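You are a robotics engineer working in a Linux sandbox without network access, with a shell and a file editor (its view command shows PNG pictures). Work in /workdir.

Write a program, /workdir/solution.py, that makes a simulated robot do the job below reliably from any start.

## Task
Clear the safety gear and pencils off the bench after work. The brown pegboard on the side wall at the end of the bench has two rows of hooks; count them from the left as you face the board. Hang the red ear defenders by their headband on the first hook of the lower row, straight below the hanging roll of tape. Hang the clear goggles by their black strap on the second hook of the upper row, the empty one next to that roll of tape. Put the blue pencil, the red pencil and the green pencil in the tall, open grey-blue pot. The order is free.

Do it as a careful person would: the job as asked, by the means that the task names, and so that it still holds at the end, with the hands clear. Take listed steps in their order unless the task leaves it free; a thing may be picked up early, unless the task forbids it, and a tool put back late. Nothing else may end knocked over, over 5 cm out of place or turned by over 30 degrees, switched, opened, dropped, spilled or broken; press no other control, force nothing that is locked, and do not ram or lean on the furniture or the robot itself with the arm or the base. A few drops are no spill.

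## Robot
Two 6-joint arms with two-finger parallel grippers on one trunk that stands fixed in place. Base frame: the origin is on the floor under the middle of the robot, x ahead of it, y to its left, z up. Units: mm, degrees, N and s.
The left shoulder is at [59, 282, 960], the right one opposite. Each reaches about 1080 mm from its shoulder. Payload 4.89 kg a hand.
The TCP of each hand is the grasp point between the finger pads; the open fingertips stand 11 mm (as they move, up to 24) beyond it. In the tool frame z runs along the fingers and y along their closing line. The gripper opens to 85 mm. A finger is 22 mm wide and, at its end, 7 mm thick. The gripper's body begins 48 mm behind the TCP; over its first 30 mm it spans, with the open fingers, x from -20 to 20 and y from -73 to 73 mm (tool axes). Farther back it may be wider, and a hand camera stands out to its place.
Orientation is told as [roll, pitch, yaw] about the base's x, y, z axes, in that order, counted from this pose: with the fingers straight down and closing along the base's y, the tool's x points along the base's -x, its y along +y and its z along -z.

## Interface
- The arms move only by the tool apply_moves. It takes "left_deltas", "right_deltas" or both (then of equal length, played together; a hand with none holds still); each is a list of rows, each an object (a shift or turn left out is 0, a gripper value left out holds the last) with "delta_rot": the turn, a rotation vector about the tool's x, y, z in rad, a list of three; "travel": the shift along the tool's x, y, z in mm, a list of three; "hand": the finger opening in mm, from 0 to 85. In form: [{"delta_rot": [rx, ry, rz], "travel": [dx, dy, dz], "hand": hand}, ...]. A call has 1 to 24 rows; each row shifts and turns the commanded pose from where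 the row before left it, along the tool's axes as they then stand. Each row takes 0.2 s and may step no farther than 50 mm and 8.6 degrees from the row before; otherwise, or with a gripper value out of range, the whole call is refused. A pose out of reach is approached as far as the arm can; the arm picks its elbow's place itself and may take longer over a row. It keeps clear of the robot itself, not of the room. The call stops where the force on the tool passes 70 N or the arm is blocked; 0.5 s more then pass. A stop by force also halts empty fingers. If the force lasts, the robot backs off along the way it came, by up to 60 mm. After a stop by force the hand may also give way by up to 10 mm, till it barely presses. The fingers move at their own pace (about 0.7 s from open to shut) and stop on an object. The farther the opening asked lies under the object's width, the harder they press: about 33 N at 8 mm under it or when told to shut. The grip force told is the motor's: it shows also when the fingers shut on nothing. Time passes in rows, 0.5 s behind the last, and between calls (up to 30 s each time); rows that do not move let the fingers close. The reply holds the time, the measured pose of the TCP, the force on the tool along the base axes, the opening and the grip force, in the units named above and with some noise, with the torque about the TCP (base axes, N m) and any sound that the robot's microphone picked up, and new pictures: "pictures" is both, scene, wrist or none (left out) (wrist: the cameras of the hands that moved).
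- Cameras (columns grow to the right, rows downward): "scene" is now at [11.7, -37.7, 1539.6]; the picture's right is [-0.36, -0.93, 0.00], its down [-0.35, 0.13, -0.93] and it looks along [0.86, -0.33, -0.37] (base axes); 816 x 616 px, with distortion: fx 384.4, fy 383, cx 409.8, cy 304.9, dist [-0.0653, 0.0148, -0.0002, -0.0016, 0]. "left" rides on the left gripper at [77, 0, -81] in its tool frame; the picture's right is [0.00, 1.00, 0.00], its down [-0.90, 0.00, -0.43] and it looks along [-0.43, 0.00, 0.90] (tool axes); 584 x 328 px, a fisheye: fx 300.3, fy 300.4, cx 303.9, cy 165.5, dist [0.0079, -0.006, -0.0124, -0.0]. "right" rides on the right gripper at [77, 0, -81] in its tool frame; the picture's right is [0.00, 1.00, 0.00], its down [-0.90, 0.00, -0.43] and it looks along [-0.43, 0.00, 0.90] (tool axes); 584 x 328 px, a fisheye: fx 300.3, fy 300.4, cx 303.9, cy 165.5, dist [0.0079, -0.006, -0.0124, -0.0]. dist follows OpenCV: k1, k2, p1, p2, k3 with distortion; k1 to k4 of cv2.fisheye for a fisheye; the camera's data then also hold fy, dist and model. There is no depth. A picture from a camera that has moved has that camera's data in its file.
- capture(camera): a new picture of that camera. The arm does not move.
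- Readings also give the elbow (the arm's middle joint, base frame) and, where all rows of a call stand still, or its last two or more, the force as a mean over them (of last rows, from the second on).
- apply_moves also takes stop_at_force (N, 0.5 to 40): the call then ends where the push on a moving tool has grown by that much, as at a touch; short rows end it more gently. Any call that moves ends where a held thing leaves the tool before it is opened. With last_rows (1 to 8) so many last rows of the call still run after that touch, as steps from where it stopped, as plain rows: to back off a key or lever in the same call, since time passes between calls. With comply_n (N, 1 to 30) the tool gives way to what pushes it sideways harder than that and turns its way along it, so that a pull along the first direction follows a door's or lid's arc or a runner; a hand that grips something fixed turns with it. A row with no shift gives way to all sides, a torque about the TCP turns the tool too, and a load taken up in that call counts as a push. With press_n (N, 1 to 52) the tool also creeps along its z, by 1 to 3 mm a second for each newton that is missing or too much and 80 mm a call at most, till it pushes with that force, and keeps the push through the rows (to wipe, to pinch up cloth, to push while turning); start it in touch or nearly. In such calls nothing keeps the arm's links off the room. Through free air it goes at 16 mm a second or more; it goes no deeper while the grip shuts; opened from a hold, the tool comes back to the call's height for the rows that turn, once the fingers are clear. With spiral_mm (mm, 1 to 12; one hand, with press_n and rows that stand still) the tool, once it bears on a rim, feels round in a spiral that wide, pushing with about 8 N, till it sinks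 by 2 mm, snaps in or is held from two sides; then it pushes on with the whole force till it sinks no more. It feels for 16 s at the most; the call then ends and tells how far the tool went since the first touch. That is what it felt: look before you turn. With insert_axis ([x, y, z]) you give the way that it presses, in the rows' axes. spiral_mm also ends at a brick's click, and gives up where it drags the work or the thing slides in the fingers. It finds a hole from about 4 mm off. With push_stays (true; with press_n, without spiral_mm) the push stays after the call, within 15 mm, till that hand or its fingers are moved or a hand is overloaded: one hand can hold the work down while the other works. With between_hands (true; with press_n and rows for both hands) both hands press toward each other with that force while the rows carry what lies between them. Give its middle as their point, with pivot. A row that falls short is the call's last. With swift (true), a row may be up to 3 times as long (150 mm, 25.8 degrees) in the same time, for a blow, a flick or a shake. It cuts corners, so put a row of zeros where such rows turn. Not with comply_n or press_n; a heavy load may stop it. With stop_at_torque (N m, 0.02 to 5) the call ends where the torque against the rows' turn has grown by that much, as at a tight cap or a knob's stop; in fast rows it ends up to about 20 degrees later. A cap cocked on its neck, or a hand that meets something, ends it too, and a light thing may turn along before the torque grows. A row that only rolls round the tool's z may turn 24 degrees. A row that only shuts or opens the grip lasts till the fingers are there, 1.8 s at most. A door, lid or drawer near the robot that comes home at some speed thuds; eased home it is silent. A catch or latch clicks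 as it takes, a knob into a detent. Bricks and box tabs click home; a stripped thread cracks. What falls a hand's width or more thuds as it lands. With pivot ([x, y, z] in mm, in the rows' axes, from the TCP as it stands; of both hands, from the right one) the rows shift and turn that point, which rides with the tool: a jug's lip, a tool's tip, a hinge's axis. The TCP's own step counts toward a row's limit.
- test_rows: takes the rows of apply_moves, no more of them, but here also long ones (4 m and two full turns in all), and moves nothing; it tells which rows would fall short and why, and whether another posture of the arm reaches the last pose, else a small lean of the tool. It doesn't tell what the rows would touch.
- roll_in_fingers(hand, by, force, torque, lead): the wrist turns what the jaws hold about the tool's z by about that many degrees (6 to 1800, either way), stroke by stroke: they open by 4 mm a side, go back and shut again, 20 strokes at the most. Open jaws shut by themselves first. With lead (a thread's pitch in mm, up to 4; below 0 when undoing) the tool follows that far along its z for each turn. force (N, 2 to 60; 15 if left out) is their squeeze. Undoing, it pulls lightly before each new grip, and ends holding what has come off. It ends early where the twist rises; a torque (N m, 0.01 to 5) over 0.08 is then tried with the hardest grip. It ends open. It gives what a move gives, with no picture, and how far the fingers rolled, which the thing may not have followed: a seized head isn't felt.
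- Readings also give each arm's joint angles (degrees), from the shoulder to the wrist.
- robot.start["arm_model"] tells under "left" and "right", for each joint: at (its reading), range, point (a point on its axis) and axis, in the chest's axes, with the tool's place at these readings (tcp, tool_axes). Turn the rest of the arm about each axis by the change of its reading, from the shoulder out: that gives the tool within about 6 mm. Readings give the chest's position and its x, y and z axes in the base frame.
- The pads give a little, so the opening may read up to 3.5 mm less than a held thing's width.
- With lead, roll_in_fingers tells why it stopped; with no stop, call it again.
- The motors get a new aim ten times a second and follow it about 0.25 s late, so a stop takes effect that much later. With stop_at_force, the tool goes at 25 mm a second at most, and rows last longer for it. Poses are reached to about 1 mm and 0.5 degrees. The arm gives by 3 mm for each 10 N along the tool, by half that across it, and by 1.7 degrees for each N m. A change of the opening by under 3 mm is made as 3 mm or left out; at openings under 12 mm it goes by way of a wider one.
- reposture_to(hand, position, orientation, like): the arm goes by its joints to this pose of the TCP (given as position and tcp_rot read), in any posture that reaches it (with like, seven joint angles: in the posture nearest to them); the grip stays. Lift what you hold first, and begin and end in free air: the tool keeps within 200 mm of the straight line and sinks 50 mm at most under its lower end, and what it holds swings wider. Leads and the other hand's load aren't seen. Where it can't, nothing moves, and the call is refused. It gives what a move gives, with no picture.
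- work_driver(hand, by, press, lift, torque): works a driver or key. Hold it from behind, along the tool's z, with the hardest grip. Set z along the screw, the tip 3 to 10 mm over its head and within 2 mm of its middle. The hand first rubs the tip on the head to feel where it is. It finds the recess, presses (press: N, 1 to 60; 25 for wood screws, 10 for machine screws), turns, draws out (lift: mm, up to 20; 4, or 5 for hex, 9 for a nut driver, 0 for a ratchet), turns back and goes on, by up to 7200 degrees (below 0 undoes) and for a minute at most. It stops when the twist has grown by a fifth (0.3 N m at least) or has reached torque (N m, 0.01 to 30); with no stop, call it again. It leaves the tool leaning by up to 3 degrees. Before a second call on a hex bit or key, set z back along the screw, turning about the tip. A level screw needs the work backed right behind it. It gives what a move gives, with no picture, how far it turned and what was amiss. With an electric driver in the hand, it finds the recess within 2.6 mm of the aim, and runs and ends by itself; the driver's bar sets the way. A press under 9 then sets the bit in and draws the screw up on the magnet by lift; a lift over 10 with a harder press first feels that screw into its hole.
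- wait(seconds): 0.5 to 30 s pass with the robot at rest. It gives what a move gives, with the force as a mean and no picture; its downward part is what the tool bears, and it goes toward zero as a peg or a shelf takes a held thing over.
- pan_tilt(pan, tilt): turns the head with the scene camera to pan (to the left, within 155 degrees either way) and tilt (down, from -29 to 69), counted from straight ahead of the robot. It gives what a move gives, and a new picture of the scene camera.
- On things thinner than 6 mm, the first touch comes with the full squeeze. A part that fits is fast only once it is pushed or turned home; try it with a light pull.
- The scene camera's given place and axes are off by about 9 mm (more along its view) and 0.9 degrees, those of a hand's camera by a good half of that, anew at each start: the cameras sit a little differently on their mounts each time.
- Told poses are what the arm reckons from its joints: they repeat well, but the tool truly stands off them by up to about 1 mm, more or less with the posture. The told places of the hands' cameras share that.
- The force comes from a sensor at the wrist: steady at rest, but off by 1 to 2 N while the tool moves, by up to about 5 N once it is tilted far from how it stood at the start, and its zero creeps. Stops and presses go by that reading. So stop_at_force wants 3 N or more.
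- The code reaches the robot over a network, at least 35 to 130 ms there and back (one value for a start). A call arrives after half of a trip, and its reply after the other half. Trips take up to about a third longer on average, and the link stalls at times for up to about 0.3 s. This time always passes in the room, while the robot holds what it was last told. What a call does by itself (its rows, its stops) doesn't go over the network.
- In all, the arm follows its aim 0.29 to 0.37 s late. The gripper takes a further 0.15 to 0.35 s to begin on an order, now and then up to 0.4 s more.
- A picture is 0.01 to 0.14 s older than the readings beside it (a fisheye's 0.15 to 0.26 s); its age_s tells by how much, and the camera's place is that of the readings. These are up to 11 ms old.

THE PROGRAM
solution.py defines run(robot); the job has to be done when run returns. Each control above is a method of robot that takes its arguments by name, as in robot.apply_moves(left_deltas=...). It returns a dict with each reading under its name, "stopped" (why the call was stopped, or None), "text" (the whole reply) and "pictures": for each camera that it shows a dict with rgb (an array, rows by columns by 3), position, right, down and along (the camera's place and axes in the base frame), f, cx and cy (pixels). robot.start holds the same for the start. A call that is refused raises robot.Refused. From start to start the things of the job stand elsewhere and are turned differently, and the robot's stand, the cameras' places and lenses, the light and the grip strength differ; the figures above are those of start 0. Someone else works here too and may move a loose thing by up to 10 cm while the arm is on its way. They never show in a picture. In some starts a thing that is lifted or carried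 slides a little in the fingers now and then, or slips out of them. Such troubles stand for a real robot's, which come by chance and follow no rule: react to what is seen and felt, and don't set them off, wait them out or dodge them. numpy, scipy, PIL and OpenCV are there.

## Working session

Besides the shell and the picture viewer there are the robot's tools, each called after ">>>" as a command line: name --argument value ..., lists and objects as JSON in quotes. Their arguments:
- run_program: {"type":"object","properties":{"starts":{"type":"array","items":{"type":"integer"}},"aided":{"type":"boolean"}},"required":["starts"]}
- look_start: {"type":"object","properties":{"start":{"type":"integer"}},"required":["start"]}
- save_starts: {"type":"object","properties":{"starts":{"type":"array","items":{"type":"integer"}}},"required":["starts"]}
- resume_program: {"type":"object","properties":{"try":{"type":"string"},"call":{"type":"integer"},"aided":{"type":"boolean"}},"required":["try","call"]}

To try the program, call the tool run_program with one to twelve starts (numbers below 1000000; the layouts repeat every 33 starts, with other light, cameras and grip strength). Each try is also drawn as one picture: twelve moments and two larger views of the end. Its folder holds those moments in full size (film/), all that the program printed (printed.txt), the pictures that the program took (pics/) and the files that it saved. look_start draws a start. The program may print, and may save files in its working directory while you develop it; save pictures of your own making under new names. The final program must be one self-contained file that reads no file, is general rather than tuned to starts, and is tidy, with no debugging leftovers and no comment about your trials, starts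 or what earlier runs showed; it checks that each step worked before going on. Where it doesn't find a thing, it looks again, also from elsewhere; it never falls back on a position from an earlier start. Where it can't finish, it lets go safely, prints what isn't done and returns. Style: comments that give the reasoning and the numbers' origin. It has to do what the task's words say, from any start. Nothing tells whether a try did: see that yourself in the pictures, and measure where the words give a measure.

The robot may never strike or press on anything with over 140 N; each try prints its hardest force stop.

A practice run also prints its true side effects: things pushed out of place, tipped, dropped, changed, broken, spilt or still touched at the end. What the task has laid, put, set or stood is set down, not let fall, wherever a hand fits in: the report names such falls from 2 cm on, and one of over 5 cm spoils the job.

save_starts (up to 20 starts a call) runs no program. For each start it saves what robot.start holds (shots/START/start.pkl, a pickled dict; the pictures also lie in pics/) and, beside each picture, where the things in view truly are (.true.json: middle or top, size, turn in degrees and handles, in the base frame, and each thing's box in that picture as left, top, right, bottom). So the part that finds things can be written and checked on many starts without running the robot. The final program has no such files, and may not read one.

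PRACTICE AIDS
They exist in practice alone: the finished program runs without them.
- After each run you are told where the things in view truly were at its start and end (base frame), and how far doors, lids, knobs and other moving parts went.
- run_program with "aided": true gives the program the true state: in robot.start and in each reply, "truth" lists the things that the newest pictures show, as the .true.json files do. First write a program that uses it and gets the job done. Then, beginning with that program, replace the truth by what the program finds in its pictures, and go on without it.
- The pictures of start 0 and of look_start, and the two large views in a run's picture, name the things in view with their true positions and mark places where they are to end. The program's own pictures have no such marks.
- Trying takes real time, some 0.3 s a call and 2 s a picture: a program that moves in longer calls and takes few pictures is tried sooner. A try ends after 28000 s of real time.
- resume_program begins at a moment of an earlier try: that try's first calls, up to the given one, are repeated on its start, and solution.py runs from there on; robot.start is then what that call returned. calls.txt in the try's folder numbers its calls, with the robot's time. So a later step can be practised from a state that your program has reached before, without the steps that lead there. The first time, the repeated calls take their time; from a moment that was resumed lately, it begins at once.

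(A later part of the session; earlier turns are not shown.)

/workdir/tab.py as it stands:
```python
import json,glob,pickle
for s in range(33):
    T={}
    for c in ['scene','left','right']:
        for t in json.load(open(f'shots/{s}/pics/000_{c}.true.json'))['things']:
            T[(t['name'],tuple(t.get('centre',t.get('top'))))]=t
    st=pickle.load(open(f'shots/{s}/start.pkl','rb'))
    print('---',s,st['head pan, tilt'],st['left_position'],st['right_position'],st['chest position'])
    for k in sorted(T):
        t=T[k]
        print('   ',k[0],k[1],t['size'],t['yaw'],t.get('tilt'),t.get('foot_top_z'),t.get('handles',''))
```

```bash
cd /workdir && cat src/d_things.py
```

```text
# ---------------------------------------------------------------- the things to clear away
# Each has a name, a pose and points on its surface (own frame). find() searches the bench between
# two corners, refit() corrects the pose from a close view; both keep the old pose and return False
# if the thing is not there.

def standing_at(v):
    """The pose of a thing on the bench from x, y, z and its turn about the vertical."""
    return Pose(v[:3], turn(Z, v[3]))


def ball(centre, radii):
    """Points spread over an ellipsoid."""
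    return centre + radii * np.array([heading(a, e) for e in range(-80, 81, 20) for a in range(0, 360, 18)])


class Gear:
    """A thing with a stiff dark loop to hang it by.

    Its frame, as it lies: origin on the bench under the loop's apex, x out through the apex, z up.
    The loop is an arc of an ellipse whose plane dips toward the apex; the band leans by itself
    and thins toward its ends.
    """

    ARC = 105    # the dark part reaches this far to each side of the apex

    def __init__(self, name, half_span, depth, dip, lean, width, thickness, body, red, holds):
        self.name, self.pose, self.red, self.holds = name, None, red, holds
        self.half_span, self.depth, self.thickness = half_span, depth, thickness
        self.outward, self.apex = heading(0, -dip), width / 2 * Z
        self.across = heading(0, 90 - lean)    # along the band's width
        self.upward = heading(0, -lean)        # square to the band at the apex
        angles = np.linspace(-self.ARC, self.ARC, 31)
        self.line = np.array([self.middle(a) for a in angles])
        self.normals = np.array([self.normal(a) for a in angles])
        thick = self.normals * np.maximum(thickness * (1 - 0.55 * (angles / self.ARC) ** 2), 2)[:, None]
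        outline = np.array([(1, 0.8), (0, 1), (-1, 0.8), (-1, -0.8), (0, -1), (1, -0.8)]) / 2
        self.sections = (self.line[:, None] + outline[:, :1] * thick[:, None]
                         + outline[:, 1:] * width * self.across)
        self.body, self.points = body, np.vstack([self.sections.reshape(-1, 3), body])

    def middle(self, angle):
        c, s, _ = heading(angle)
        return self.apex + self.depth * (c - 1) * self.outward + self.half_span * s * Y

    def normal(self, angle):
        c, s, _ = heading(angle)
        return unit(c / (self.depth * self.outward @ self.upward) * self.upward + s / self.half_span * Y)

    def grips(self):
        """Ways to pinch the band from above, as (tool pose in own frame, opening, cost).

        The fingers sit well to one side of the apex, which has to stay free for the hook. The
        camera is on the apex's side; the hand may lean in the pads' plane.
        """
        for side, (rank, angle), lean in itertools.product((-1, 1), enumerate(self.holds), (12, 0, 24, -12, -24)):
            to_apex = -side * np.cross(self.across, self.normal(side * angle))
            R = axes_from(-self.across, to_apex) @ turn(Y, lean)
            grip = Pose(self.middle(side * angle) - 6 * R[:, 2], R)
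            lowest = min(grip(box_corners(finger_boxes(opening)))[:, 2].min() for opening in (0, 30))
            for opening in (30, 22):    # the fingertips stay 3 mm over the bench
                yield (grip.shifted(max(0, 3 - lowest) * self.across), opening,
                       0.3 * rank + (abs(lean - 6) / 25) ** 2 + (30 - opening) / 10)

    def hanging(self, hook, yaw, lift=0.0, out=49.0):
        """Its pose with the apex lift above the hook's stem and out from the board, turned by yaw.

        It hangs 8 degrees off the plane it lay in, which puts its weight under the apex.
        """
        R = turn(Z, yaw) @ np.column_stack([Z, -X, -Y]) @ turn(Y, -8)
        return hook.pose * Pose([0, -out, Hook.BED + self.thickness / 2 + lift] - R @ self.apex, R)

    def contrast(self, views, shades, pose, reach):
        """How much lighter it is just outside both outlines of the loop, on average over the part
        in view: 0.3 to 0.8 at the right pose, under 0.2 elsewhere."""
        total = count = 0.0
        for view, shade in zip(views, shades):
            at = view.project(pose(self.sections))
            middle = at.mean(1)
            side = normals_of(np.gradient(middle, axis=0))
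            spread = ((at - middle[:, None]) * side[:, None]).sum(2)
            low, high = spread.min(1), spread.max(1)
            inset = np.minimum(reach, (high - low) / 2)
            probes = middle + np.array([low - reach, low + inset, high + reach, high - inset])[..., None] * side
            a, b, c, d = sample(shade, probes)
            seen = view.sees(probes).all(0)
            total, count = total + (np.tanh(2 * (a - b)) + np.tanh(2 * (c - d))) @ seen / 2, count + seen.sum()
        return total / max(count, 14)

    def fit(self, views, posed, spread, starts=None):
        """Fits the loop's outline, coarse to fine. posed(v) is the pose for the variables v, which
        are expected within spread of 0. Returns the pose and its contrast."""
        spread = np.asarray(spread, float)
        best = None
        for sigma, reach in ((2.5, 4.0), (1.3, 2.2), (0.7, 1.4)):
            shades = [blur(v.shade, sigma) for v in views]

            def score(v):
                return self.contrast(views, shades, posed(v), reach) - 0.02 * ((v / spread) ** 2).sum()

            if best is None:
                best = 0 * spread if starts is None else max(starts, key=score)
            best, _ = maximise(score, best, spread * sigma / 8)
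        return posed(best), self.contrast(views, shades, posed(best), reach)

    def lying_fit(self, views, pose):
        # Turning about the loop's own middle keeps the turn and the shifts apart in the search.
        hub = Pose(-self.depth * X, np.eye(3))
        return self.fit(views, lambda v: (pose * hub).nudged(np.r_[v[:2], 0, 0, 0, v[2]]) * hub.inverse(),
                        [12, 12, 7], grid(np.arange(-9, 10, 3), np.arange(-9, 10, 3), [0]))

    def refit(self, views):
        pose, score = self.lying_fit(views, self.pose)
        print("   refit", self.name, round(score, 2), np.round(pose.gap(self.pose), 1))
        if score > 0.24:
            self.pose = pose
        return score > 0.24

    def held_fit(self, view, held):
        """Where it now sits in the tool frame; it may have slid or turned between the pads."""
        pinch = Pose(8 * Z, np.eye(3))
        pose, score = self.fit([view], lambda v: view.tool * pinch.nudged(v) * pinch.inverse() * held,
                               [5, 2, 6, 4, 14, 8],
                               grid([0], [0], [-6, 0, 6, 12], [0], np.arange(-39, 40, 3), np.arange(-12, 13, 3)))
        print("   held", self.name, round(score, 2), np.round((view.tool.inverse() * pose).gap(held), 1))
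        if score < 0.3:
            raise Failed("the loop is not seen in the hand")
        return view.tool.inverse() * pose

    def hangs_on(self, hook, yaw, view):
        """Whether the view shows the loop at rest on the hook."""
        apex = Pose(self.apex, np.eye(3))
        hung = self.hanging(hook, yaw) * apex
        _, score = self.fit([view], lambda v: hung.nudged(v) * apex.inverse(), [3, 8, 10, 10, 8, 8],
                            grid([-3, 0, 3], [-6, 0, 6], [-10, 0, 10], [-10, 0, 10], [-6, 0, 6], [-5, 0, 5]))
        print("   hangs", self.name, round(score, 2))
        return score > 0.25

    def find(self, views, bench, low, high):
        cell, margin = 4.0, 220
        xs, ys = (np.arange(a - margin, b + margin, cell) for a, b in zip(low, high))
        disc = cv2.getStructuringElement(cv2.MORPH_ELLIPSE, (25, 25))
        darks = [np.minimum(blur(cv2.morphologyEx(v.shade, cv2.MORPH_BLACKHAT, disc), 1.0), 0.6) for v in views]
        reds = [np.clip(np.log((v.rgb[..., 0] + 10) / (v.rgb[..., 1] + 10)) - 0.2, 0, 0.6) for v in views]
        layers = {}

        def layer(images, z):
            """What the views agree on in the level plane z above the bench."""
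            key = id(images), round(z / 5)
            if key not in layers:
                pixels = [v.project(grid(xs, ys, [bench + 5 * key[1]])) for v in views]
                seen = np.array([v.sees(at) for v, at in zip(views, pixels)])
                total = sum(sample(image, at) * s for image, at, s in zip(images, pixels, seen))
                layers[key] = (total / np.maximum(seen.sum(0), len(views) / 2)).reshape(len(xs), len(ys))
            return layers[key]

        # Dark on the loop and not dark beside it; red on the cups. That gives about 0.5 each.
        probes = [(darks, self.line, 1.0), (darks, self.line + 22 * self.normals, -0.35),
                  (darks, self.line - 22 * self.normals, -0.35)]
        if len(self.red):
            probes.append((reds, self.red, 1.0))
        pad, found = int(margin / cell), []
        for yaw in range(0, 360, 5):
            score = 0.0
            for images, points, weight in probes:
                for point in points @ turn(Z, yaw).T:
                    i, j = np.round(point[:2] / cell).astype(int) + pad
                    score = score + weight / len(points) * layer(images, point[2])[
                        i:i + len(xs) - 2 * pad, j:j + len(ys) - 2 * pad]
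            i, j = np.unravel_index(score.argmax(), score.shape)
            found.append((score.max(), xs[i + pad], ys[j + pad], yaw))
        rough, x, y, yaw = max(found)
        pose, score = self.lying_fit(views, standing_at([x, y, bench, yaw]))
        # The cups vouch for the headband; the strap has only its own, sharper, outline.
        there = rough > 0.68 if len(self.red) else rough > 0.3 and score > 0.4
        print("   find", self.name, round(rough, 2), round(score, 2), there)
        if there:
            self.pose = pose
        return there


def ear_defenders():
    """Sizes from pictures: a padded band on a 107 mm circle, and two cups 100 x 56 x 82 mm."""
    cups = [ball(np.array([-138, y, 42]), np.array([50, 28, 41])) for y in (-34, 34)]
    return Gear("ear defenders", half_span=54, depth=53, dip=10, lean=10, width=34, thickness=9,
                body=np.vstack(cups), red=grid([-160, -138, -116], [-42, 42], [58]), holds=(57, 66, 76))


def goggles():
    """Sizes from pictures: a 20 mm strap that slopes down from a frame 164 mm wide and 76 high."""
    frame = [np.array([-82, 0, z]) - [depth, 80, 0] * heading(a)
             for a in range(-90, 91, 6) for depth in (45, 76) for z in (2, 20, 38, 57, 76)]
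    return Gear("goggles", half_span=80, depth=60.5, dip=21, lean=0, width=20, thickness=2,
                body=np.array(frame), red=np.empty((0, 3)), holds=(52, 42, 64))


class Pot:
    """Its frame: origin at the middle of its foot."""

    RADIUS, HEIGHT, FLOOR = 50.0, 140.0, 6.0

    def __init__(self):
        self.name, self.pose = "pot", None
        self.points = np.array([self.RADIUS * heading(a) + z * Z for a in range(0, 360, 8)
                                for z in np.linspace(0, self.HEIGHT, 18)])

    def outline(self, view, feet):
        """Pixels on the rim, the two sides and the foot's front, with their outward normals."""
        toward = unit((view.pose.p - feet.mean(0)) * [1, 1, 0])
        beside = np.cross(Z, toward)
        graze = np.arccos(min(1.0, self.RADIUS / np.linalg.norm((view.pose.p - feet.mean(0))[:2])))
        rim, foot = np.radians(np.arange(0, 360, 12)), np.linspace(-graze, graze, 12)
        angle = np.r_[rim, foot, [graze] * 9, [-graze] * 9][:, None]
        height = np.r_[0 * rim + self.HEIGHT, 0 * foot, np.tile(np.linspace(10, self.HEIGHT - 10, 9), 2)]
        out = np.cos(angle) * toward + np.sin(angle) * beside
        along = np.where((np.arange(len(angle)) < len(rim) + len(foot))[:, None], np.cross(Z, out), Z)
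        points = feet[:, None] + self.RADIUS * out + height[:, None] * Z
        at = view.project(points)
        side = normals_of(view.project(points + along) - at)
        return at, side * np.sign(((view.project(points + out) - at) * side).sum(-1, keepdims=True))

    def scores(self, views, images, feet, reach):
        """Outline contrast of any sign, times the share of the inside that has the pot's colour:
        0.5 or more on the pot, up to 0.3 on the machines."""
        core = np.array([r * heading(a) + z * Z for r, a in ((0, 0), (32, 0), (32, 90), (32, 180), (32, 270))
                         for z in (20, 55, 90, 125)])
        total, weight = 0.0, 0.0
        for view, (colour, match) in zip(views, images):
            at, out = self.outline(view, feet)
            seen, inside = view.sees(at), view.project(feet[:, None] + core)
            step = np.linalg.norm(sample(colour, at + reach * out) - sample(colour, at - reach * out), axis=-1)
            shown = view.sees(inside)
            share = (sample(match, inside) * shown).sum(1) / np.maximum(shown.sum(1), 1)
            total, weight = total + (np.tanh(2 * step) * seen).sum(1) * share, weight + seen.sum(1)
        return total / np.maximum(weight, 40 * max(1, len(views) / 3))

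    def find(self, views, bench, low, high):
        def images(sigma):
            for view in views:
                colour = blur(np.log(view.rgb + 10), sigma)
                # Grey-blue: clearly more blue than red, but less so than the machines' paint.
                blue = colour[..., 2] - colour[..., 0]
                yield colour, np.clip(np.minimum(blue - 0.02, 0.85 - blue) / 0.12, 0, 1)

        rough, sharp = list(images(1.6)), list(images(0.7))
        feet = grid(np.arange(low[0], high[0], 4), np.arange(low[1], high[1], 4), [bench])
        # The outline depends a little on where the pot stands, so it is scored patch by patch.
        patch = (feet[:, 0] // 80) * 1000 + feet[:, 1] // 80
        score = np.empty(len(feet))
        for key in np.unique(patch):
            score[patch == key] = self.scores(views, rough, feet[patch == key], 2.5)
        best, top = maximise(lambda v: self.scores(views, sharp, np.r_[v, bench][None], 1.3)[0],
                             feet[score.argmax(), :2], np.array([2, 2]))
        print("   find pot", round(top, 2), best.round(1))
        if top > 0.38:
            self.pose = standing_at([*best, bench, 0])
        return top > 0.38

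    def refit(self, views):
        foot = self.pose.p
        return self.find(views, foot[2], foot - 120, foot + 120)


class Pencil:
    """Its frame: origin at the blunt end of its axis, x toward the point, z up as it lies."""

    LENGTH, PAINTED, RADIUS = 175.0, 157.0, 3.6

    def __init__(self, colour):
        self.colour, self.name, self.pose = colour, colour + " pencil", None
        self.points = grid(np.linspace(0, self.LENGTH, 36), [-self.RADIUS, self.RADIUS], [1])
        self.body = np.empty((0, 3))    # no part of it is in the way of its own grips

    def grips(self):
        """Ways to pinch it near an end, as (tool pose in own frame, opening, cost).

        The pot is only 35 mm shorter than the pencil, so the nearer the end, the lower it can be
        set down. The camera is on the free end's side. Leaning away from that end keeps the wrist
        high at the pot; a roll about the pencil gets the hand past a tall neighbour.
        """
        for (at, yaw, cost), lean, roll, opening in itertools.product(
                ((13, 0, 0), (148, 180, 0.8), (28, 0, 1.5), (133, 180, 3)),
                (14, 3, 26), (0, -10, 10, -18, 18), (22, 16)):
            R = turn(Z, yaw) @ turn(X, roll) @ axes_from(-Z, X) @ turn(Y, lean)
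            # The pads meet the pencil at their lowest corner when they lean, else at their middle.
            meet = np.array([-min(PAD_HALF - 4, lean / 2), 0, tip_reach(7) - 3])
            grip = Pose(at * X - R @ meet, R)
            lowest = grip(box_corners(finger_boxes(7)))[:, 2].min() + self.RADIUS
            yield (grip.shifted((lowest - 1) / -R[2, 2] * R[:, 2]), opening,
                   cost + ((lean - 14) / 18) ** 2 + (roll / 12) ** 2 + (22 - opening) / 8)

    def ends(self, held):
        """The gripped end and the free end, in the tool frame."""
        return sorted(held([0 * X, self.LENGTH * X]), key=np.linalg.norm)

    def upright(self, held, end, azimuth, tilt):
        """The tool pose that puts the free end at end, with the hand pointing along the azimuth
        and the pencil's top tilted that way."""
        top, foot = self.ends(held)
        R = (axes_from(-heading(azimuth, 90 - tilt), heading(azimuth))
             @ axes_from(foot - top, np.cross(foot - top, Y)).T)
        return Pose(end - R @ foot, R)

    def paint(self, view):
        """How strongly each pixel has this pencil's colour; about 0 on the bench."""
        red, green, blue = np.moveaxis(np.log(blur(view.rgb, 0.6) + 15), -1, 0)
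        return {"red": red - green - np.abs(green - blue), "blue": blue - np.maximum(green, red),
                "green": 2 * np.minimum(green - red, green - blue)}[self.colour]

    def strip(self, views, images, pose, along, across):
        """The views' middle value on a patch of the pencil's frame; NaN where none sees it."""
        points = pose(grid(along, across, [0]))
        values = []
        for view, image in zip(views, images):
            at = view.project(points)
            values.append(np.ma.masked_array(sample(image, at), ~view.sees(at)))
        return np.ma.median(np.ma.stack(values), 0).filled(np.nan).reshape(len(along), len(across))

    def aligned(self, views, pose):
        """The pose with its axis on the streak of paint and its ends on the paint's ends; None
        unless most of the length in view is painted."""
        paints = [self.paint(v) for v in views]
        along, across = np.arange(-30, self.PAINTED + 31, 1.0), np.arange(-14, 14.1, 0.5)
        body = (along > 8) & (along < self.PAINTED - 8)
        for _ in range(3):
            patch = self.strip(views, paints, pose, along, across)
            seen = np.isfinite(patch).all(1)
            if (seen & body).sum() < 30:
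                return None
            patch = np.nan_to_num(patch)
            patch -= np.percentile(patch, 25, axis=1, keepdims=True)
            peak = patch.max(1)
            level = max(np.median(peak[seen & body]), 0.2)
            rows = seen & body & (peak > 0.5 * level)
            if rows.sum() < 25:
                return None
            weight = np.clip(patch[rows] - 0.6 * peak[rows, None], 0, None)
            slope, offset = np.polyfit(along[rows], weight @ across / weight.sum(1), 1)
            pose = pose * standing_at([0, offset, 0, np.degrees(np.arctan(slope))])
        # Slide a bar of the painted length along the axis; what is hidden counts neither way.
        painted = np.clip(patch[:, np.abs(across) < 2].mean(1) / level - 0.5, -0.5, 0.5) * seen
        slides = np.arange(-28, 29)
        fits = [painted[(along >= s) & (along < s + self.PAINTED)].sum() - 0.01 * abs(s) for s in slides]
        slide = slides[np.argmax(fits)]
        print("   aligned", self.name, round(level, 2), round(rows.sum() / (seen & body).sum(), 2), slide)
        return pose * Pose(slide * X, np.eye(3)) if rows.sum() > 0.8 * (seen & body).sum() and abs(slide) < 28 else None

    def refit(self, views):
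        pose = self.aligned(views, self.pose)
        self.pose = pose or self.pose
        return pose is not None

    def find(self, views, bench, low, high):
        """Looks for a thin, long streak of the colour: it scores about 0.3, a paint stain 0.1."""
        cell = 2.0
        xs, ys = (np.arange(a - 90, b + 90, cell) for a, b in zip(low, high))
        paints = [self.paint(v) for v in views]
        flat = np.nan_to_num(self.strip(views, paints, Pose((bench + self.RADIUS) * Z, np.eye(3)), xs, ys))
        offsets = grid(np.arange(-42, 43), np.arange(-42, 43)) * cell
        found = []
        for yaw in range(0, 180, 3):
            d, n = heading(yaw)[:2], heading(yaw + 90)[:2]
            # A streak stands out on both sides, 10 mm away; a wide patch of the colour does not.
            sides = [cv2.warpAffine(flat, np.column_stack([np.eye(2), s * 10 / cell * n[::-1]]), flat.shape[::-1])
                     for s in (-1, 1)]
            ridge = np.clip(flat - np.maximum(*sides), -0.1, 0.3)
            line = (np.abs(offsets @ d) < self.PAINTED / 2) * np.exp(-(offsets @ n / 2) ** 2)
            score = cv2.filter2D(ridge, -1, (line / line.sum()).reshape(85, 85), borderType=cv2.BORDER_CONSTANT)
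            i, j = np.unravel_index(score.argmax(), score.shape)
            found.append((score.max(), xs[i], ys[j], yaw))
        score, x, y, yaw = max(found)
        middle = standing_at([x, y, bench + self.RADIUS, yaw])
        print("   find", self.name, round(score, 2), x, y, yaw)
        pose = self.aligned(views, middle * Pose(-self.PAINTED / 2 * X, np.eye(3))) if score > 0.16 else None
        if pose is None:
            return False
        # The point is at the end where bare wood, yellower than the bench, follows the paint.
        channel = 1 if self.colour == "red" else 0    # one in which the paint's blur looks least like wood
        woods = [np.log((v.rgb[..., channel] + 15) / (v.rgb[..., 2] + 15)) for v in views]

        def wood(end):
            patch = self.strip(views, woods, end, self.PAINTED + np.arange(4, 12), [-8, -1, 0, 1, 8])
            return np.nan_to_num(patch[:, 1:4].mean() - patch[:, ::4].mean(), nan=0.04)

        self.pose = max(pose, pose * standing_at([self.PAINTED, 0, 0, 180]), key=wood)
        return True

    def held_fit(self, view, tool, held):
        """Where it now sits in the tool frame, from the other hand's view: it may have turned
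        about the pads' closing line. The two arms' poses may disagree by a few mm."""
        top, foot = self.ends(held)
        pinch = Pose(top - (top[0] / (foot - top)[0]) * (foot - top), np.eye(3))
        line = np.linspace(pinch.p, foot, 24)[4:-3]
        paint = self.paint(view)

        def turned(angle):
            return pinch * Pose(0 * Z, turn(Y, angle)) * pinch.inverse()

        def score(angle, offset):
            at = view.project((tool * turned(angle))(line))
            side = normals_of(at[-1] - at[0])
            middle, left, right = (sample(paint, at + (offset + d) * side) for d in (0, -7, 7))
            return (np.clip(middle - np.maximum(left, right), -0.1, 0.4) * view.sees(at)).mean()

        best = max(grid(np.arange(-70, 70.1, 1), np.arange(-5, 6)), key=lambda v: score(*v) - 1e-3 * abs(v[1]))
        print("   held", self.name, round(score(*best), 2), best)
        if score(*best) < 0.12:
            raise Failed("the pencil is not seen in the hand")
        return turned(best[0]) * held

    def stands_in(self, pot, view):
        """Whether the view shows its paint inside the pot's mouth: 100 square mm of it at least."""
        mouth = pot.pose(np.array([(pot.RADIUS - 7) * heading(a) + pot.HEIGHT * Z for a in range(0, 360, 15)]))
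        inside = cv2.fillConvexPoly(np.zeros_like(view.open), view.project(mouth).astype(np.int32), 1) * view.open
        pixel = np.linalg.norm(mouth.mean(0) - view.pose.p) / view.K[0, 0]
        paint = self.paint(view)
        if not inside.any():
            return False
        area = ((paint - max(np.median(paint[inside > 0]), 0) > 0.25) & (inside > 0)).sum() * pixel ** 2
        print("   in pot", self.name, round(area), round(np.median(paint[inside > 0]), 2))
        return area > 100
```

```bash
cd /workdir && cat src/e_arm.py dev/env.py dev/x1.py dev/x2.py
```

```text
# ---------------------------------------------------------------- arms

class Slipped(Failed):
    """The held thing has left the fingers."""


class Arm:
    """One arm: its kinematics in the posture it starts in (elbow up), its readings and its moves."""

    # From arm_model: upper arm, forearm, the wrist's offsets to the side and ahead, wrist to TCP.
    UPPER, FORE, SIDE, AHEAD, HAND = 425.0, 392.2, 133.5, 100.0, 242.0
    # Joint ranges with a margin. The elbow stays off its full stretch and the fifth joint off the
    # straight wrist; beyond 145 degrees the gripper would fold against the forearm.
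    LIMITS = np.array([(-100, 100), (-85, 100), (14, 155), (-58, 265), (18, 145), (-170, 170)])

    def __init__(self, robot, side):
        self.robot, self.side, self.mount = robot, side, np.zeros(6)
        self.base = np.add(robot.start["chest position"], robot.start["arm_model"][side]["point"][0])
        self.mirror = np.diag([1, -np.sign(self.base[1]), 1])    # the left arm mirrors the right
        self.read(robot.start)

    def read(self, reply):
        told = {key[len(self.side) + 1:]: value for key, value in reply.items() if key.startswith(self.side)}
        self.pose = Pose(told["position"],
                         Rotation.from_euler("xyz", told["tcp_rot"], degrees=True).as_matrix() @ DOWN)
        self.joints, self.opening = np.delete(told["joint angles"], 2), told["grip_width"]

    def forward(self, q):
        """The tool's pose, and the places of the elbow, the three wrist joints and the TCP."""
        wrist = turn(Y, q[1] + q[2] - q[3])
        R = wrist @ turn(X, 90 - q[4]) @ DOWN @ turn(Z, q[5])
        links = [self.UPPER * turn(Y, q[1]) @ Z, self.FORE * turn(Y, q[1] + q[2]) @ Z, self.SIDE * Y,
                 self.AHEAD * wrist @ X, self.HAND * R @ Z]
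        frame = self.mirror @ turn(Z, q[0])
        chain = self.base + np.cumsum(links, 0) @ frame.T
        return Pose(chain[-1], frame @ R @ self.mirror), chain

    def solve(self, pose):
        """The joint angles for a tool pose; None where it is out of reach."""
        R = self.mirror @ pose.R @ self.mirror
        wrist = self.mirror @ (pose.p - self.base) - self.HAND * R[:, 2]
        if np.hypot(*wrist[:2]) < 2 * self.SIDE:
            return None
        swing = np.arctan2(wrist[1], wrist[0]) - np.arcsin(self.SIDE / np.hypot(*wrist[:2]))
        back = turn(Z, -np.degrees(swing))
        R, wrist = back @ R, back @ wrist
        pitch = np.arctan2(-R[0, 2], -R[2, 2])
        ahead = heading(0, -np.degrees(pitch))
        out, _, up = wrist - self.AHEAD * ahead
        elbow = np.arccos(np.clip((out ** 2 + up ** 2 - self.UPPER ** 2 - self.FORE ** 2)
                                  / (2 * self.UPPER * self.FORE), -1, 1))
        shoulder = np.arctan2(out, up) - np.arctan2(self.FORE * np.sin(elbow),
                                                    self.UPPER + self.FORE * np.cos(elbow))
        q = np.degrees([swing, shoulder, elbow, shoulder + elbow - pitch, np.arccos(np.clip(R[1, 2], -1, 1)),
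                        np.arctan2(ahead @ R[:, 1], -ahead @ R[:, 0])])
        q[3] = (q[3] + 75) % 360 - 75
        return q if (np.clip(q, *self.LIMITS.T) == q).all() else None

    def strain(self, poses):
        """For a short straight move through these poses: 0 well inside the joints' limits, 1 at a
        limit, infinite beyond one. The spare 15 degrees leave room for later corrections."""
        joints = [self.solve(pose) for pose in poses]
        if any(q is None for q in joints) or np.ptp(joints, axis=0).max() > 120:
            return np.inf
        spare = np.minimum(joints - self.LIMITS[:, 0], self.LIMITS[:, 1] - joints).min()
        return max(0.0, 1 - spare / 15) ** 2

    def play(self, rows, **options):
        reply = self.robot.apply_moves(**{self.side + "_deltas": rows}, **options)
        self.read(reply)
        return reply

    def follow(self, poses, step=35.0, touch=None):
        """Goes through the poses in straight lines, step mm a row. With touch (N) it ends at a
        push that hard and returns True; any other stop is a failure."""
        dense = [self.pose]
        for pose in poses:
            start, (distance, angle) = dense[-1], dense[-1].gap(pose)
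            count = int(max(distance / step, angle / min(7.0, step / 3))) + 1
            dense += [start.toward(pose, (i + 1) / count) for i in range(count)]
        for first in range(1, len(dense), 22):
            part = [self.pose] + dense[first:first + 22]
            rows = [dict(travel=(a.R.T @ (b.p - a.p)).tolist(),
                         delta_rot=Rotation.from_matrix(a.R.T @ b.R).as_rotvec().tolist())
                    for a, b in zip(part, part[1:])]
            # Two still rows let the arm, which runs 0.35 s late, arrive before it is read.
            stopped = self.play(rows + [{}, {}], **({"stop_at_force": touch} if touch else {}))["stopped"]
            if stopped:
                print("   stopped:", stopped)
                if touch:
                    return True
                raise Failed(f"the {self.side} arm was stopped: {stopped}")
            if np.any(np.greater(self.pose.gap(part[-1]), (8, 3))):
                raise Failed(f"the {self.side} arm fell short")
        return False

    def grip(self, opening):
        self.play([dict(hand=float(opening)), {}, {}])

    def look(self):
        """A picture with the arm at rest; it is up to 0.26 s older than the readings."""
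        picture = self.play([{}], pictures="wrist")["pictures"][self.side]
        return View(picture, self.mount, self.pose, self.opening)
import glob,pickle,json,time,sys
for f in sorted(glob.glob('/workdir/src/*.py')): exec(compile(open(f).read(),f,'exec'))
def tool_of(r,side): return Pose(r[side+'_position'],Rotation.from_euler('xyz',r[side+'_tcp_rot'],degrees=True).as_matrix()@DOWN)
def mkview(r,side,mount=np.zeros(6)):
    if side=='scene': return View(r['pictures'][side])
    return View(r['pictures'][side],mount,tool_of(r,side),r[side+'_grip_width'])
def truth(s):
    T={}
    for c in ['scene','left','right']:
        for t in json.load(open(f'/workdir/shots/{s%33}/pics/000_{c}.true.json'))['things']: T[(t['name'],tuple(t.get('centre',t.get('top'))))]=t
    return list(T.values())
def dataset(path):
    D=pickle.load(open(path+'/data.pkl','rb')); M={}
    for side,k in(('right','calR'),('left','calL')): M[side]=calibrate([mkview(r,side) for r in D[k]])
    V={}
    for k,rs in D.items():
        side=list(rs[0]['pictures'])[0]; V[k]=[mkview(r,side,M.get(side)) for r in rs]
    return V,M
def drawcloud(P,k=1.):
    P=P[np.argsort(P[:,2])]; im=np.zeros((int(620*k),int(1400*k),3),np.uint8); col=cv2.applyColorMap(np.clip((P[:,2]-845)*1.2,0,255).astype(np.uint8),cv2.COLORMAP_TURBO)[:,0]
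    u=((650-P[:,1])*k).astype(int); v=((1130-P[:,0])*k).astype(int); ok=(u>=0)&(v>=0)&(u<im.shape[1]-1)&(v<im.shape[0]-1)
    for a in(0,1):
        for b in(0,1): im[v[ok]+a,u[ok]+b]=col[ok]
    return im
def picview(path,mount=np.zeros(6),opening=None):
    j=json.load(open(path+'.json')); j['rgb']=cv2.imread(path+'.png')[...,::-1]
    v=View(j); tool=v.told*HAND_CAMERA.inverse()
    return View(j,mount,tool,opening)
def overlay(v,pts,k=1.5,col=(0,255,0),im=None):
    if im is None: im=cv2.resize(v.rgb[...,::-1].astype(np.uint8),None,fx=k,fy=k,interpolation=cv2.INTER_CUBIC)
    for p in v.project(np.reshape(pts,(-1,3))): cv2.circle(im,tuple(((p+.5)*k-.5).round().astype(int).tolist()),1,col,-1)
    return im
def sheet(ims,cols,out='/workdir/pics/s.png'):
    ims=list(ims)
    while len(ims)%cols: ims.append(ims[0]*0)
    cv2.imwrite(out,np.vstack([np.hstack(ims[i:i+cols]) for i in range(0,len(ims),cols)]))

def run(robot):
    A=Arm(robot,'right'); T=robot.start['truth']; get=lambda n:[t for t in T if n in t['name']]
    B=np.column_stack([-X,-Y,Z])
    hk=np.array(get('top second')[0]['top'])+[0,-50,-7]
    def grip(g,angle,lean,flip,op):
        n=g.normal(angle); tow=-np.sign(angle)*np.cross(g.across,n)
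        R=axes_from(-g.across,flip*tow)@turn(Y,lean*flip)
        P=Pose(g.middle(angle)-6*R[:,2],R)
        low=min(P(box_corners(b))[:,2].min() for o in(0,op) for b in finger_boxes(o))
        return P.shifted(max(0,3-low)*g.across)
    def hung(g,hook,yaw,tilt,lift=0,out=50):
        R=turn(Z,yaw)@np.column_stack([Z,-X,-Y])@turn(Y,-tilt)
        return hook*Pose(np.array([0,-out,4+g.thickness/2+lift])-R@g.apex,R)
    def joint(goal,step=35):
        q=A.solve(goal); A.follow([A.forward(A.joints+s*(q-A.joints))[0] for s in np.linspace(0,1,13)[1:]],step)
    def st(tag):
        r=robot.wait(seconds=0.6); print(tag,r['clock'],r['right_position'],'w',r['right_grip_width'],r['right_finger_force'],'F',r.get('right_mean force'),r['right_wrist_force'],r['right_moment'])
    def show(n):
        r=robot.capture(camera='scene'); print([t for t in r['truth'] if n in t['name']])
    robot.pan_tilt(pan=-35,tilt=15)
    for g,n,ap,hook,yaw in((ear_defenders(),'ear',88,hk+[177.8,0,-203.2],12),(goggles(),'gogg',78,hk,5)):
        t=get(n)[0]; g.pose=standing_at([*t['centre'][:2],850,t['yaw']+90])*Pose([ap,0,0],np.eye(3)); hook=Pose(hook,B)
        G=grip(g,-55,12,1,30); P=g.pose*G
        A.grip(30); joint(P.nudged([0,0,-140,0,0,0])); A.look()
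        A.follow([P.nudged([0,0,-60,0,0,0])]); A.look(); st('pre')
        A.follow([P],8,touch=6); A.look(); st('at')
        A.grip(0); st('shut'); A.look()
        A.follow([P.shifted(30*Z)],8); st('lift'); A.look()
        A.follow([P.shifted([-60,0,230])],25); st('high'); A.look(); show(n)
        joint(hung(g,hook,yaw+15,10,34,200).shifted(-30*X)*G,25); st('prehang'); A.look(); show(n)
        A.follow([hung(g,hook,yaw,10,34,130)*G],20); A.look()
        A.follow([hung(g,hook,yaw,10,34,50)*G],8,touch=6); st('over'); A.look(); show(n)
        A.follow([hung(g,hook,yaw,10,8,50)*G],5,touch=6); st('near')
        print('expected',(hung(g,hook,yaw,10,0,50)*G).p)
        print(A.follow([hung(g,hook,yaw,10,-12,50)*G],1.5,touch=4)); st('touch'); A.look(); show(n)
        A.grip(28); st('open'); A.look()
        A.follow([A.pose.shifted(60*Y)],6,touch=8); A.look()
        A.follow([A.pose.shifted(100*Y)],20); A.look()
        joint(Pose([480,-350,1250],DOWN)); show(n)

def run(robot):
    A=Arm(robot,'left'); T=robot.start['truth']; get=lambda n:[t for t in T if n in t['name']]
    Rr=Arm(robot,'right'); Rr.follow([Pose([400,-450,1100],DOWN)])
    def joint(goal,step=35):
        q=A.solve(goal); print('q',q.round()); A.follow([A.forward(A.joints+s*(q-A.joints))[0] for s in np.linspace(0,1,13)[1:]],step)
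    def st(tag):
        r=robot.wait(seconds=0.6); print(tag,r['clock'],r['left_position'],'w',r['left_grip_width'],r['left_finger_force'],'F',r.get('left_mean force'))
    def show(n):
        r=robot.capture(camera='scene'); print([(t['centre'],t['tilt'],t['foot_top_z']) for t in r['truth'] if n in t['name']])
    robot.pan_tilt(pan=3,tilt=35)
    pot=np.array(get('pot')[0]['centre'])*[1,1,0]+850*Z
    for t,lean,az,off,end in zip(get('pencil'),(0,15,30),(-50,-50,-50),(-14,14,0),(0,0,180)):
        pen=standing_at([*t['centre'][:2],853.6,t['yaw']+end])*Pose([-87.5,0,0],np.eye(3))
        R=axes_from(-Z,X)@turn(Y,lean)
        G=Pose([14,0,0],R); low=G(box_corners(finger_boxes(7)[0])); low=low[low[:,2].argmin()]
        G=G.shifted(np.array([(14-low[0])*min(1,lean/15),0,-3.6+1-low[2]])); P=pen*G
        A.grip(24); joint(P.shifted(170*Z)); A.look()
        A.follow([P.shifted(50*Z)]); A.look(); A.follow([P.shifted(8*Z)],10,touch=5); st('pre'); print('want',P.p)
        A.follow([P.shifted(-5*Z)],1.2,touch=4); st('at'); A.look()
        A.follow([A.pose.shifted(1.3*Z)]); st('up')
        A.grip(0); st('shut'); A.look()
        A.follow([P.shifted(30*Z)],8); A.follow([P.shifted([-30,0,220])],25); A.look(); show('pencil')
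        f=heading(az); side=np.cross(Z,f); tilt=18
        d=-Z*np.cos(np.radians(tilt))-f*np.sin(np.radians(tilt))
        Rp=np.column_stack([d,np.cross(-f,d)*0+unit(np.cross(-f,d)),np.cross(d,unit(np.cross(-f,d)))])
        def at(tip): return Pose(tip-175*d,Rp)*G
        joint(at(pot+180*Z+off*side),30); A.look(); show('pencil')
        A.follow([at(pot+30*Z-20*f+off*side)],8,touch=4); st('in'); show('pencil')
        A.follow([at(pot-2*Z-22*f+off*side)],2,touch=3); st('floor'); print('tip',(A.pose*G.inverse())([175,0,0])); show('pencil')
        A.grip(26); show('pencil')
        A.follow([A.pose.shifted(50*Z-50*f)],12,touch=6)
        joint(aim_camera(pot+[-150,0,330],heading(0,-65),-X)); A.look(); show('pencil')
```

```bash
cd /workdir && cat dev/t11.py dev/collect.py; ls runs; python tab.py | head -40
```

```text
exec(open('/workdir/dev/env.py').read())
ims=[]
for s in (10,25,27,30):
    V,M=dataset(f'/workdir/runs/006_start{s}'); P=np.vstack(pickle.load(open(f'/workdir/runs/006_start{s}/cloud.pkl','rb')))
    th=[ear_defenders(),goggles(),Pot(),Pencil('red'),Pencil('green'),Pencil('blue')]
    for t in th[:2]: t.find(V['right'],850,(520,-680),(980,100))
    for t in th[2:]: t.find(V['left'],850,(540,-250),(950,520))
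    O=standing_obstacles(P,850,[t.pose(t.points) for t in th]); print(len(O))
    pickle.dump(O,open(f'/workdir/dev/obst{s}.pkl','wb'))
    ims+=[drawcloud(O,.65)]
sheet(ims,2)
import numpy as np, cv2
from scipy.spatial.transform import Rotation as Rot
R0=np.diag([-1.,1,-1])
def unit(v):
    v=np.asarray(v,float); return v/np.linalg.norm(v)
def rot(axis,deg): return Rot.from_rotvec(unit(axis)*np.radians(deg)).as_matrix()
def from_rpy(rpy): return Rot.from_euler('xyz',rpy,degrees=True).as_matrix()@R0
def to_rpy(R): return Rot.from_matrix(R@R0.T).as_euler('xyz',degrees=True)
def frame(z,x):
    z=unit(z); x=np.asarray(x,float); x=unit(x-z*(x@z)); return np.column_stack([x,np.cross(z,x),z])
CAM_P=np.array([77.,0,-81]); CAM_R=np.array([[0,1,0],[-.9026,0,-.4305],[-.4305,0,.9026]]).T
def look_pose(eye,target,up):
    """tool pose with camera at eye looking at target; tool x roughly along up"""
    a=unit(np.asarray(target,float)-eye); d=-unit(np.asarray(up,float)-a*(np.asarray(up,float)@a)); r=np.cross(d,a)
    R=np.column_stack([r,d,a])@CAM_R.T
    R=Rot.from_matrix(R).as_matrix()
    return np.asarray(eye,float)-R@CAM_P,R
class Kin:
    def __init__(s,start,side):
        m=start['arm_model'][side]; k=[0,1,3,4,5,6]
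        c=np.array(start['chest position'])
        s.at=np.array(m['at'])[k]; s.rng=np.array(m['range'])[k]
        s.pt=np.array(m['point'])[k]+c; s.ax=np.array([unit(a) for a in np.array(m['axis'])[k]])
        s.tcp=np.array(m['tcp'])+c; s.R=Rot.from_matrix(np.array(m['tool_axes']).T).as_matrix()
    def fk(s,q):
        R=np.eye(3); t=np.zeros(3); P=[];A=[]
        for i in range(6):
            P.append(R@s.pt[i]+t); A.append(R@s.ax[i])
            Ri=cv2.Rodrigues(s.ax[i]*np.radians(q[i]-s.at[i]))[0]
            t=t+R@(s.pt[i]-Ri@s.pt[i]); R=R@Ri
        return R@s.tcp+t,R@s.R,np.array(P),np.array(A)
    def ik(s,p,R,q):
        q=np.array(q,float)
        for it in range(60):
            pp,RR,P,A=s.fk(q)
            e=np.r_[p-pp,200*cv2.Rodrigues(R@RR.T)[0].ravel()]
            if np.linalg.norm(e)<.1: return q
            J=np.vstack([np.cross(A,pp-P).T,200*A.T])
            dq=np.degrees(np.linalg.solve(J.T@J+25*np.eye(6),J.T@e))
            q+=dq*min(1,15/np.abs(dq).max())
        return None
class Arm:
    def __init__(s,robot,side):
        s.robot=robot; s.side=side; s.kin=Kin(robot.start,side); s.read(robot.start)
    def read(s,r):
        s.r=r; s.p=np.array(r[s.side+'_position']); s.R=from_rpy(r[s.side+'_tcp_rot']); s.q=np.array(r[s.side+'_joint angles'])[[0,1,3,4,5,6]]
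        s.f=np.array(r[s.side+'_wrist_force']); s.w=r[s.side+'_grip_width']; s.m=np.array(r[s.side+'_moment'])
    def go(s,p,R=None,hand=None,step=40,turn=8,pictures=None,**kw):
        R=s.R if R is None else R; p=np.asarray(p,float)
        rv=Rot.from_matrix(s.R.T@R).as_rotvec()
        n=max(1,int(np.ceil(max(np.linalg.norm(p-s.p)/step,np.degrees(np.linalg.norm(rv))/turn))))
        rows=[]
        for i in range(n):
            Ri=s.R@Rot.from_rotvec(rv*i/n).as_matrix()
            row={'travel':(Ri.T@(p-s.p)/n).tolist(),'delta_rot':(rv/n).tolist()}
            if hand is not None: row['hand']=hand
            rows.append(row)
        for i in range(0,n,24):
            k=dict(kw)
            if pictures and i+24>=n: k['pictures']=pictures
            r=s.robot.apply_moves(**{s.side+'_deltas':rows[i:i+24]},**k); s.read(r)
            if r['stopped']: print('stopped',r['stopped']); break
        if np.linalg.norm(s.p-p)>3: print('short',s.side,np.round(s.p-p),s.q)
        return r
    def grip(s,w,**kw):
        r=s.robot.apply_moves(**{s.side+'_deltas':[{'hand':w}]},**kw); s.read(r); print('grip',s.w,r[s.side+'_finger_force'],s.f,s.m); return r

def run(robot):
    import pickle
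    A=Arm(robot,'right'); L=Arm(robot,'left'); D={}
    hk=np.array([t['top'] for t in robot.start['truth'] if 'top second' in t['name']][0])
    def keep(key,r,side):
        D.setdefault(key,[]).append({k:v for k,v in r.items() if k not in('pictures','text')}|{'pictures':{side:r['pictures'][side]}})
    def look(key,A,eye,d,up,hand):
        eye=np.array(eye,float)
        p,R=look_pose(eye,eye+d,up)
        A.go(p,R,hand=hand); r=robot.apply_moves(**{A.side+'_deltas':[{},{},{}]},pictures='wrist'); A.read(r); keep(key,r,A.side)
    def az(a,e): return np.array([np.cos(np.radians(a))*np.cos(np.radians(e)),np.sin(np.radians(a))*np.cos(np.radians(e)),np.sin(np.radians(e))])
    for x,y in((600,-240),(560,-420)): look('calR',A,(x,y,1250),az(0,-85),(-1,0,0),85)
    for x,y in((600,240),(560,420)): look('calL',L,(x,y,1250),az(0,-85),(-1,0,0),85)
    d=az(0,-52); up=az(0,38)
    for i,y in enumerate((-500,-410,-320,-230,-140,-50)): look('right',A,np.array((500,y,1300))+up*35*(-1)**i,d,(-1,0,0),0)
    A.go((480,-350,1250),R0,hand=85)
    for e in ((380,-380,1480),(450,-390,1560),(530,-390,1490)): look('far',A,e,az(-60,10),(0,0,-1),85)
    for key,h in(('low',hk+[177.8,0,-210]),('up',hk+[0,0,-7])):
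        for a,e in(((-76,0),(-58,25),(-40,0)) if key=='low' else ((-76,12),(-58,28),(-40,8))): look(key,A,h-220*az(a,e),az(a,e+6),(0,0,-1),85)
    A.go((450,-450,1400),look_pose(np.zeros(3),az(-50,0),(0,0,-1))[1])
    A.go((400,-450,1100),R0)
    keep('board',robot.pan_tilt(pan=-45,tilt=3),'scene')
    for i,y in enumerate((460,370,280,190,100,10,-80)): look('left',L,np.array((500,y,1300))+up*35*(-1)**i,d,(-1,0,0),0)
    L.go((450,450,1250),R0)
    keep('bench',robot.pan_tilt(pan=0,tilt=40),'scene')
    pickle.dump(D,open('data.pkl','wb'))
002_start1
004_start0
005_start0
006_start10
006_start25
006_start27
006_start30
007_start0
008_start0
009_start0
010_start0
011_start0
--- 0 [-21.1, 22.0] [512.9, 282.0, 1229.7] [513.1, -282.8, 1229.4] [0.0, -0.1, 959.9]
    blue brush pot (846.0, 50.0, 920.0) [100.0, 100.0, 140.0] 164.0 0 [850.0, 990.0] 
    ear defenders (750.0, -370.0, 891.0) [126.0, 191.0, 82.0] 90.0 0 [850.0, 932.0] [[660.0, -370.0, 867.0]]
    porcelain mill jar (750.0, 404.0, 895.0) [128.0, 90.0, 90.0] 90.0 0 [850.0, 940.0] 
    safety goggles (809.0, -153.0, 887.0) [164.0, 159.0, 76.0] 88.0 1 [849.0, 926.0] 
    top second tool board hook (551.0, -778.0, 1656.0) [6.0, 38.0] -180.0 None None 
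    worn pencil (699.0, 232.0, 854.0) [175.0, 8.0, 7.0] 151.0 0 [850.0, 857.0] 
    worn pencil (702.0, 79.0, 854.0) [175.0, 8.0, 7.0] -70.0 0 [850.0, 857.0] 
    worn pencil (817.0, 230.0, 854.0) [175.0, 8.0, 7.0] 100.0 0 [850.0, 857.0] 
--- 1 [-22.6, 26.3] [512.5, 281.8, 1230.0] [512.6, -282.7, 1230.0] [0.1, -0.0, 960.0]
    blue brush pot (777.0, 17.0, 920.0) [100.0, 100.0, 140.0] -107.0 0 [850.0, 990.0] 
    ear defenders (685.0, -391.0, 891.0) [126.0, 191.0, 82.0] 14.0 0 [850.0, 932.0] [[663.0, -304.0, 867.0]]
    porcelain mill jar (700.0, 404.0, 895.0) [128.0, 90.0, 90.0] 90.0 0 [850.0, 940.0] 
    safety goggles (710.0, -180.0, 887.0) [164.0, 159.0, 76.0] 90.0 1 [849.0, 926.0] 
    top second tool board hook (501.0, -778.0, 1656.0) [6.0, 38.0] -180.0 None None 
    worn pencil (596.0, 34.0, 854.0) [175.0, 8.0, 7.0] 77.0 0 [850.0, 857.0] 
    worn pencil (630.0, 239.0, 854.0) [175.0, 8.0, 7.0] 174.0 0 [850.0, 857.0] 
    worn pencil (746.0, -69.0, 854.0) [175.0, 8.0, 7.0] 179.0 0 [850.0, 857.0] 
--- 2 [-22.9, 23.5] [512.8, 281.9, 1229.0] [513.0, -282.6, 1229.4] [0.2, -0.1, 960.0]
    blue brush pot (803.0, 22.0, 920.0) [100.0, 100.0, 140.0] 90.0 0 [850.0, 990.0] 
    ear defenders (700.0, -370.0, 891.0) [126.0, 191.0, 82.0] 90.0 0 [850.0, 932.0] [[610.0, -370.0, 867.0]]
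    porcelain mill jar (700.0, 404.0, 895.0) [128.0, 90.0, 90.0] 90.0 0 [850.0, 940.0] 
    safety goggles (638.0, -187.0, 887.0) [164.0, 159.0, 76.0] 15.0 1 [849.0, 926.0] 
    top second tool board hook (501.0, -778.0, 1656.0) [6.0, 38.0] -180.0 None None 
    worn pencil (668.0, 242.0, 854.0) [175.0, 8.0, 7.0] 166.0 0 [850.0, 857.0] 
    worn pencil (700.0, 41.0, 854.0) [175.0, 8.0, 7.0] -97.0 0 [850.0, 857.0] 
    worn pencil (734.0, 183.0, 854.0) [175.0, 8.0, 7.0] 179.0 0 [850.0, 857.0] 
--- 3 [-22.2, 24.6] [512.6, 282.1, 1229.8] [512.3, -281.8, 1229.1] [-0.1, 0.1, 959.9]
    blue brush pot (798.0, -27.0, 920.0) [100.0, 100.0, 140.0] -169.0 0 [850.0, 990.0] 
    ear defenders (700.0, -370.0, 891.0) [126.0, 191.0, 82.0] 90.0 0 [850.0, 932.0] [[610.0, -370.0, 867.0]]
    porcelain mill jar (700.0, 404.0, 895.0) [128.0, 90.0, 90.0] 90.0 0 [850.0, 940.0] 
    safety goggles (710.0, -180.0, 887.0) [164.0, 159.0, 76.0] 90.0 1 [849.0, 926.0] 
    top second tool board hook (501.0, -778.0, 1656.0) [6.0, 38.0] -180.0 None None 
    worn pencil (629.0, 166.0, 854.0) [175.0, 8.0, 7.0] 87.0 0 [850.0, 857.0] 
    worn pencil (686.0, 131.0, 854.0) [175.0, 8.0, 7.0] 73.0 0 [850.0, 857.0] 
    worn pencil (749.0, 160.0, 854.0) [175.0, 8.0, 7.0] 86.0 0 [850.0, 857.0] 
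--- 4 [-22.5, 27.0] [512.8, 282.3, 1229.5] [513.3, -281.9, 1229.6] [0.1, 0.1, 959.9]
    blue brush pot (780.0, 0.0, 920.0) [100.0, 100.0, 140.0] 90.0 0 [850.0, 990.0] 
    ear defenders (700.0, -370.0, 891.0) [126.0, 191.0, 82.0] 90.0 0 [850.0, 932.0] [[610.0, -370.0, 867.0]]
    porcelain mill jar (700.0, 404.0, 895.0) [128.0, 90.0, 90.0] 90.0 0 [850.0, 940.0] Traceback (most recent call last):
  File "/workdir/tab.py", line 11, in <module>
    print('   ',k[0],k[1],t['size'],t['yaw'],t.get('tilt'),t.get('foot_top_z'),t.get('handles',''))
    ~~~~~^^^^^^^^^^^^^^^^^^^^^^^^^^^^^^^^^^^^^^^^^^^^^^^^^^^^^^^^^^^^^^^^^^^^^^^^^^^^^^^^^^^^^^^^^^
BrokenPipeError: [Errno 32] Broken pipe
```

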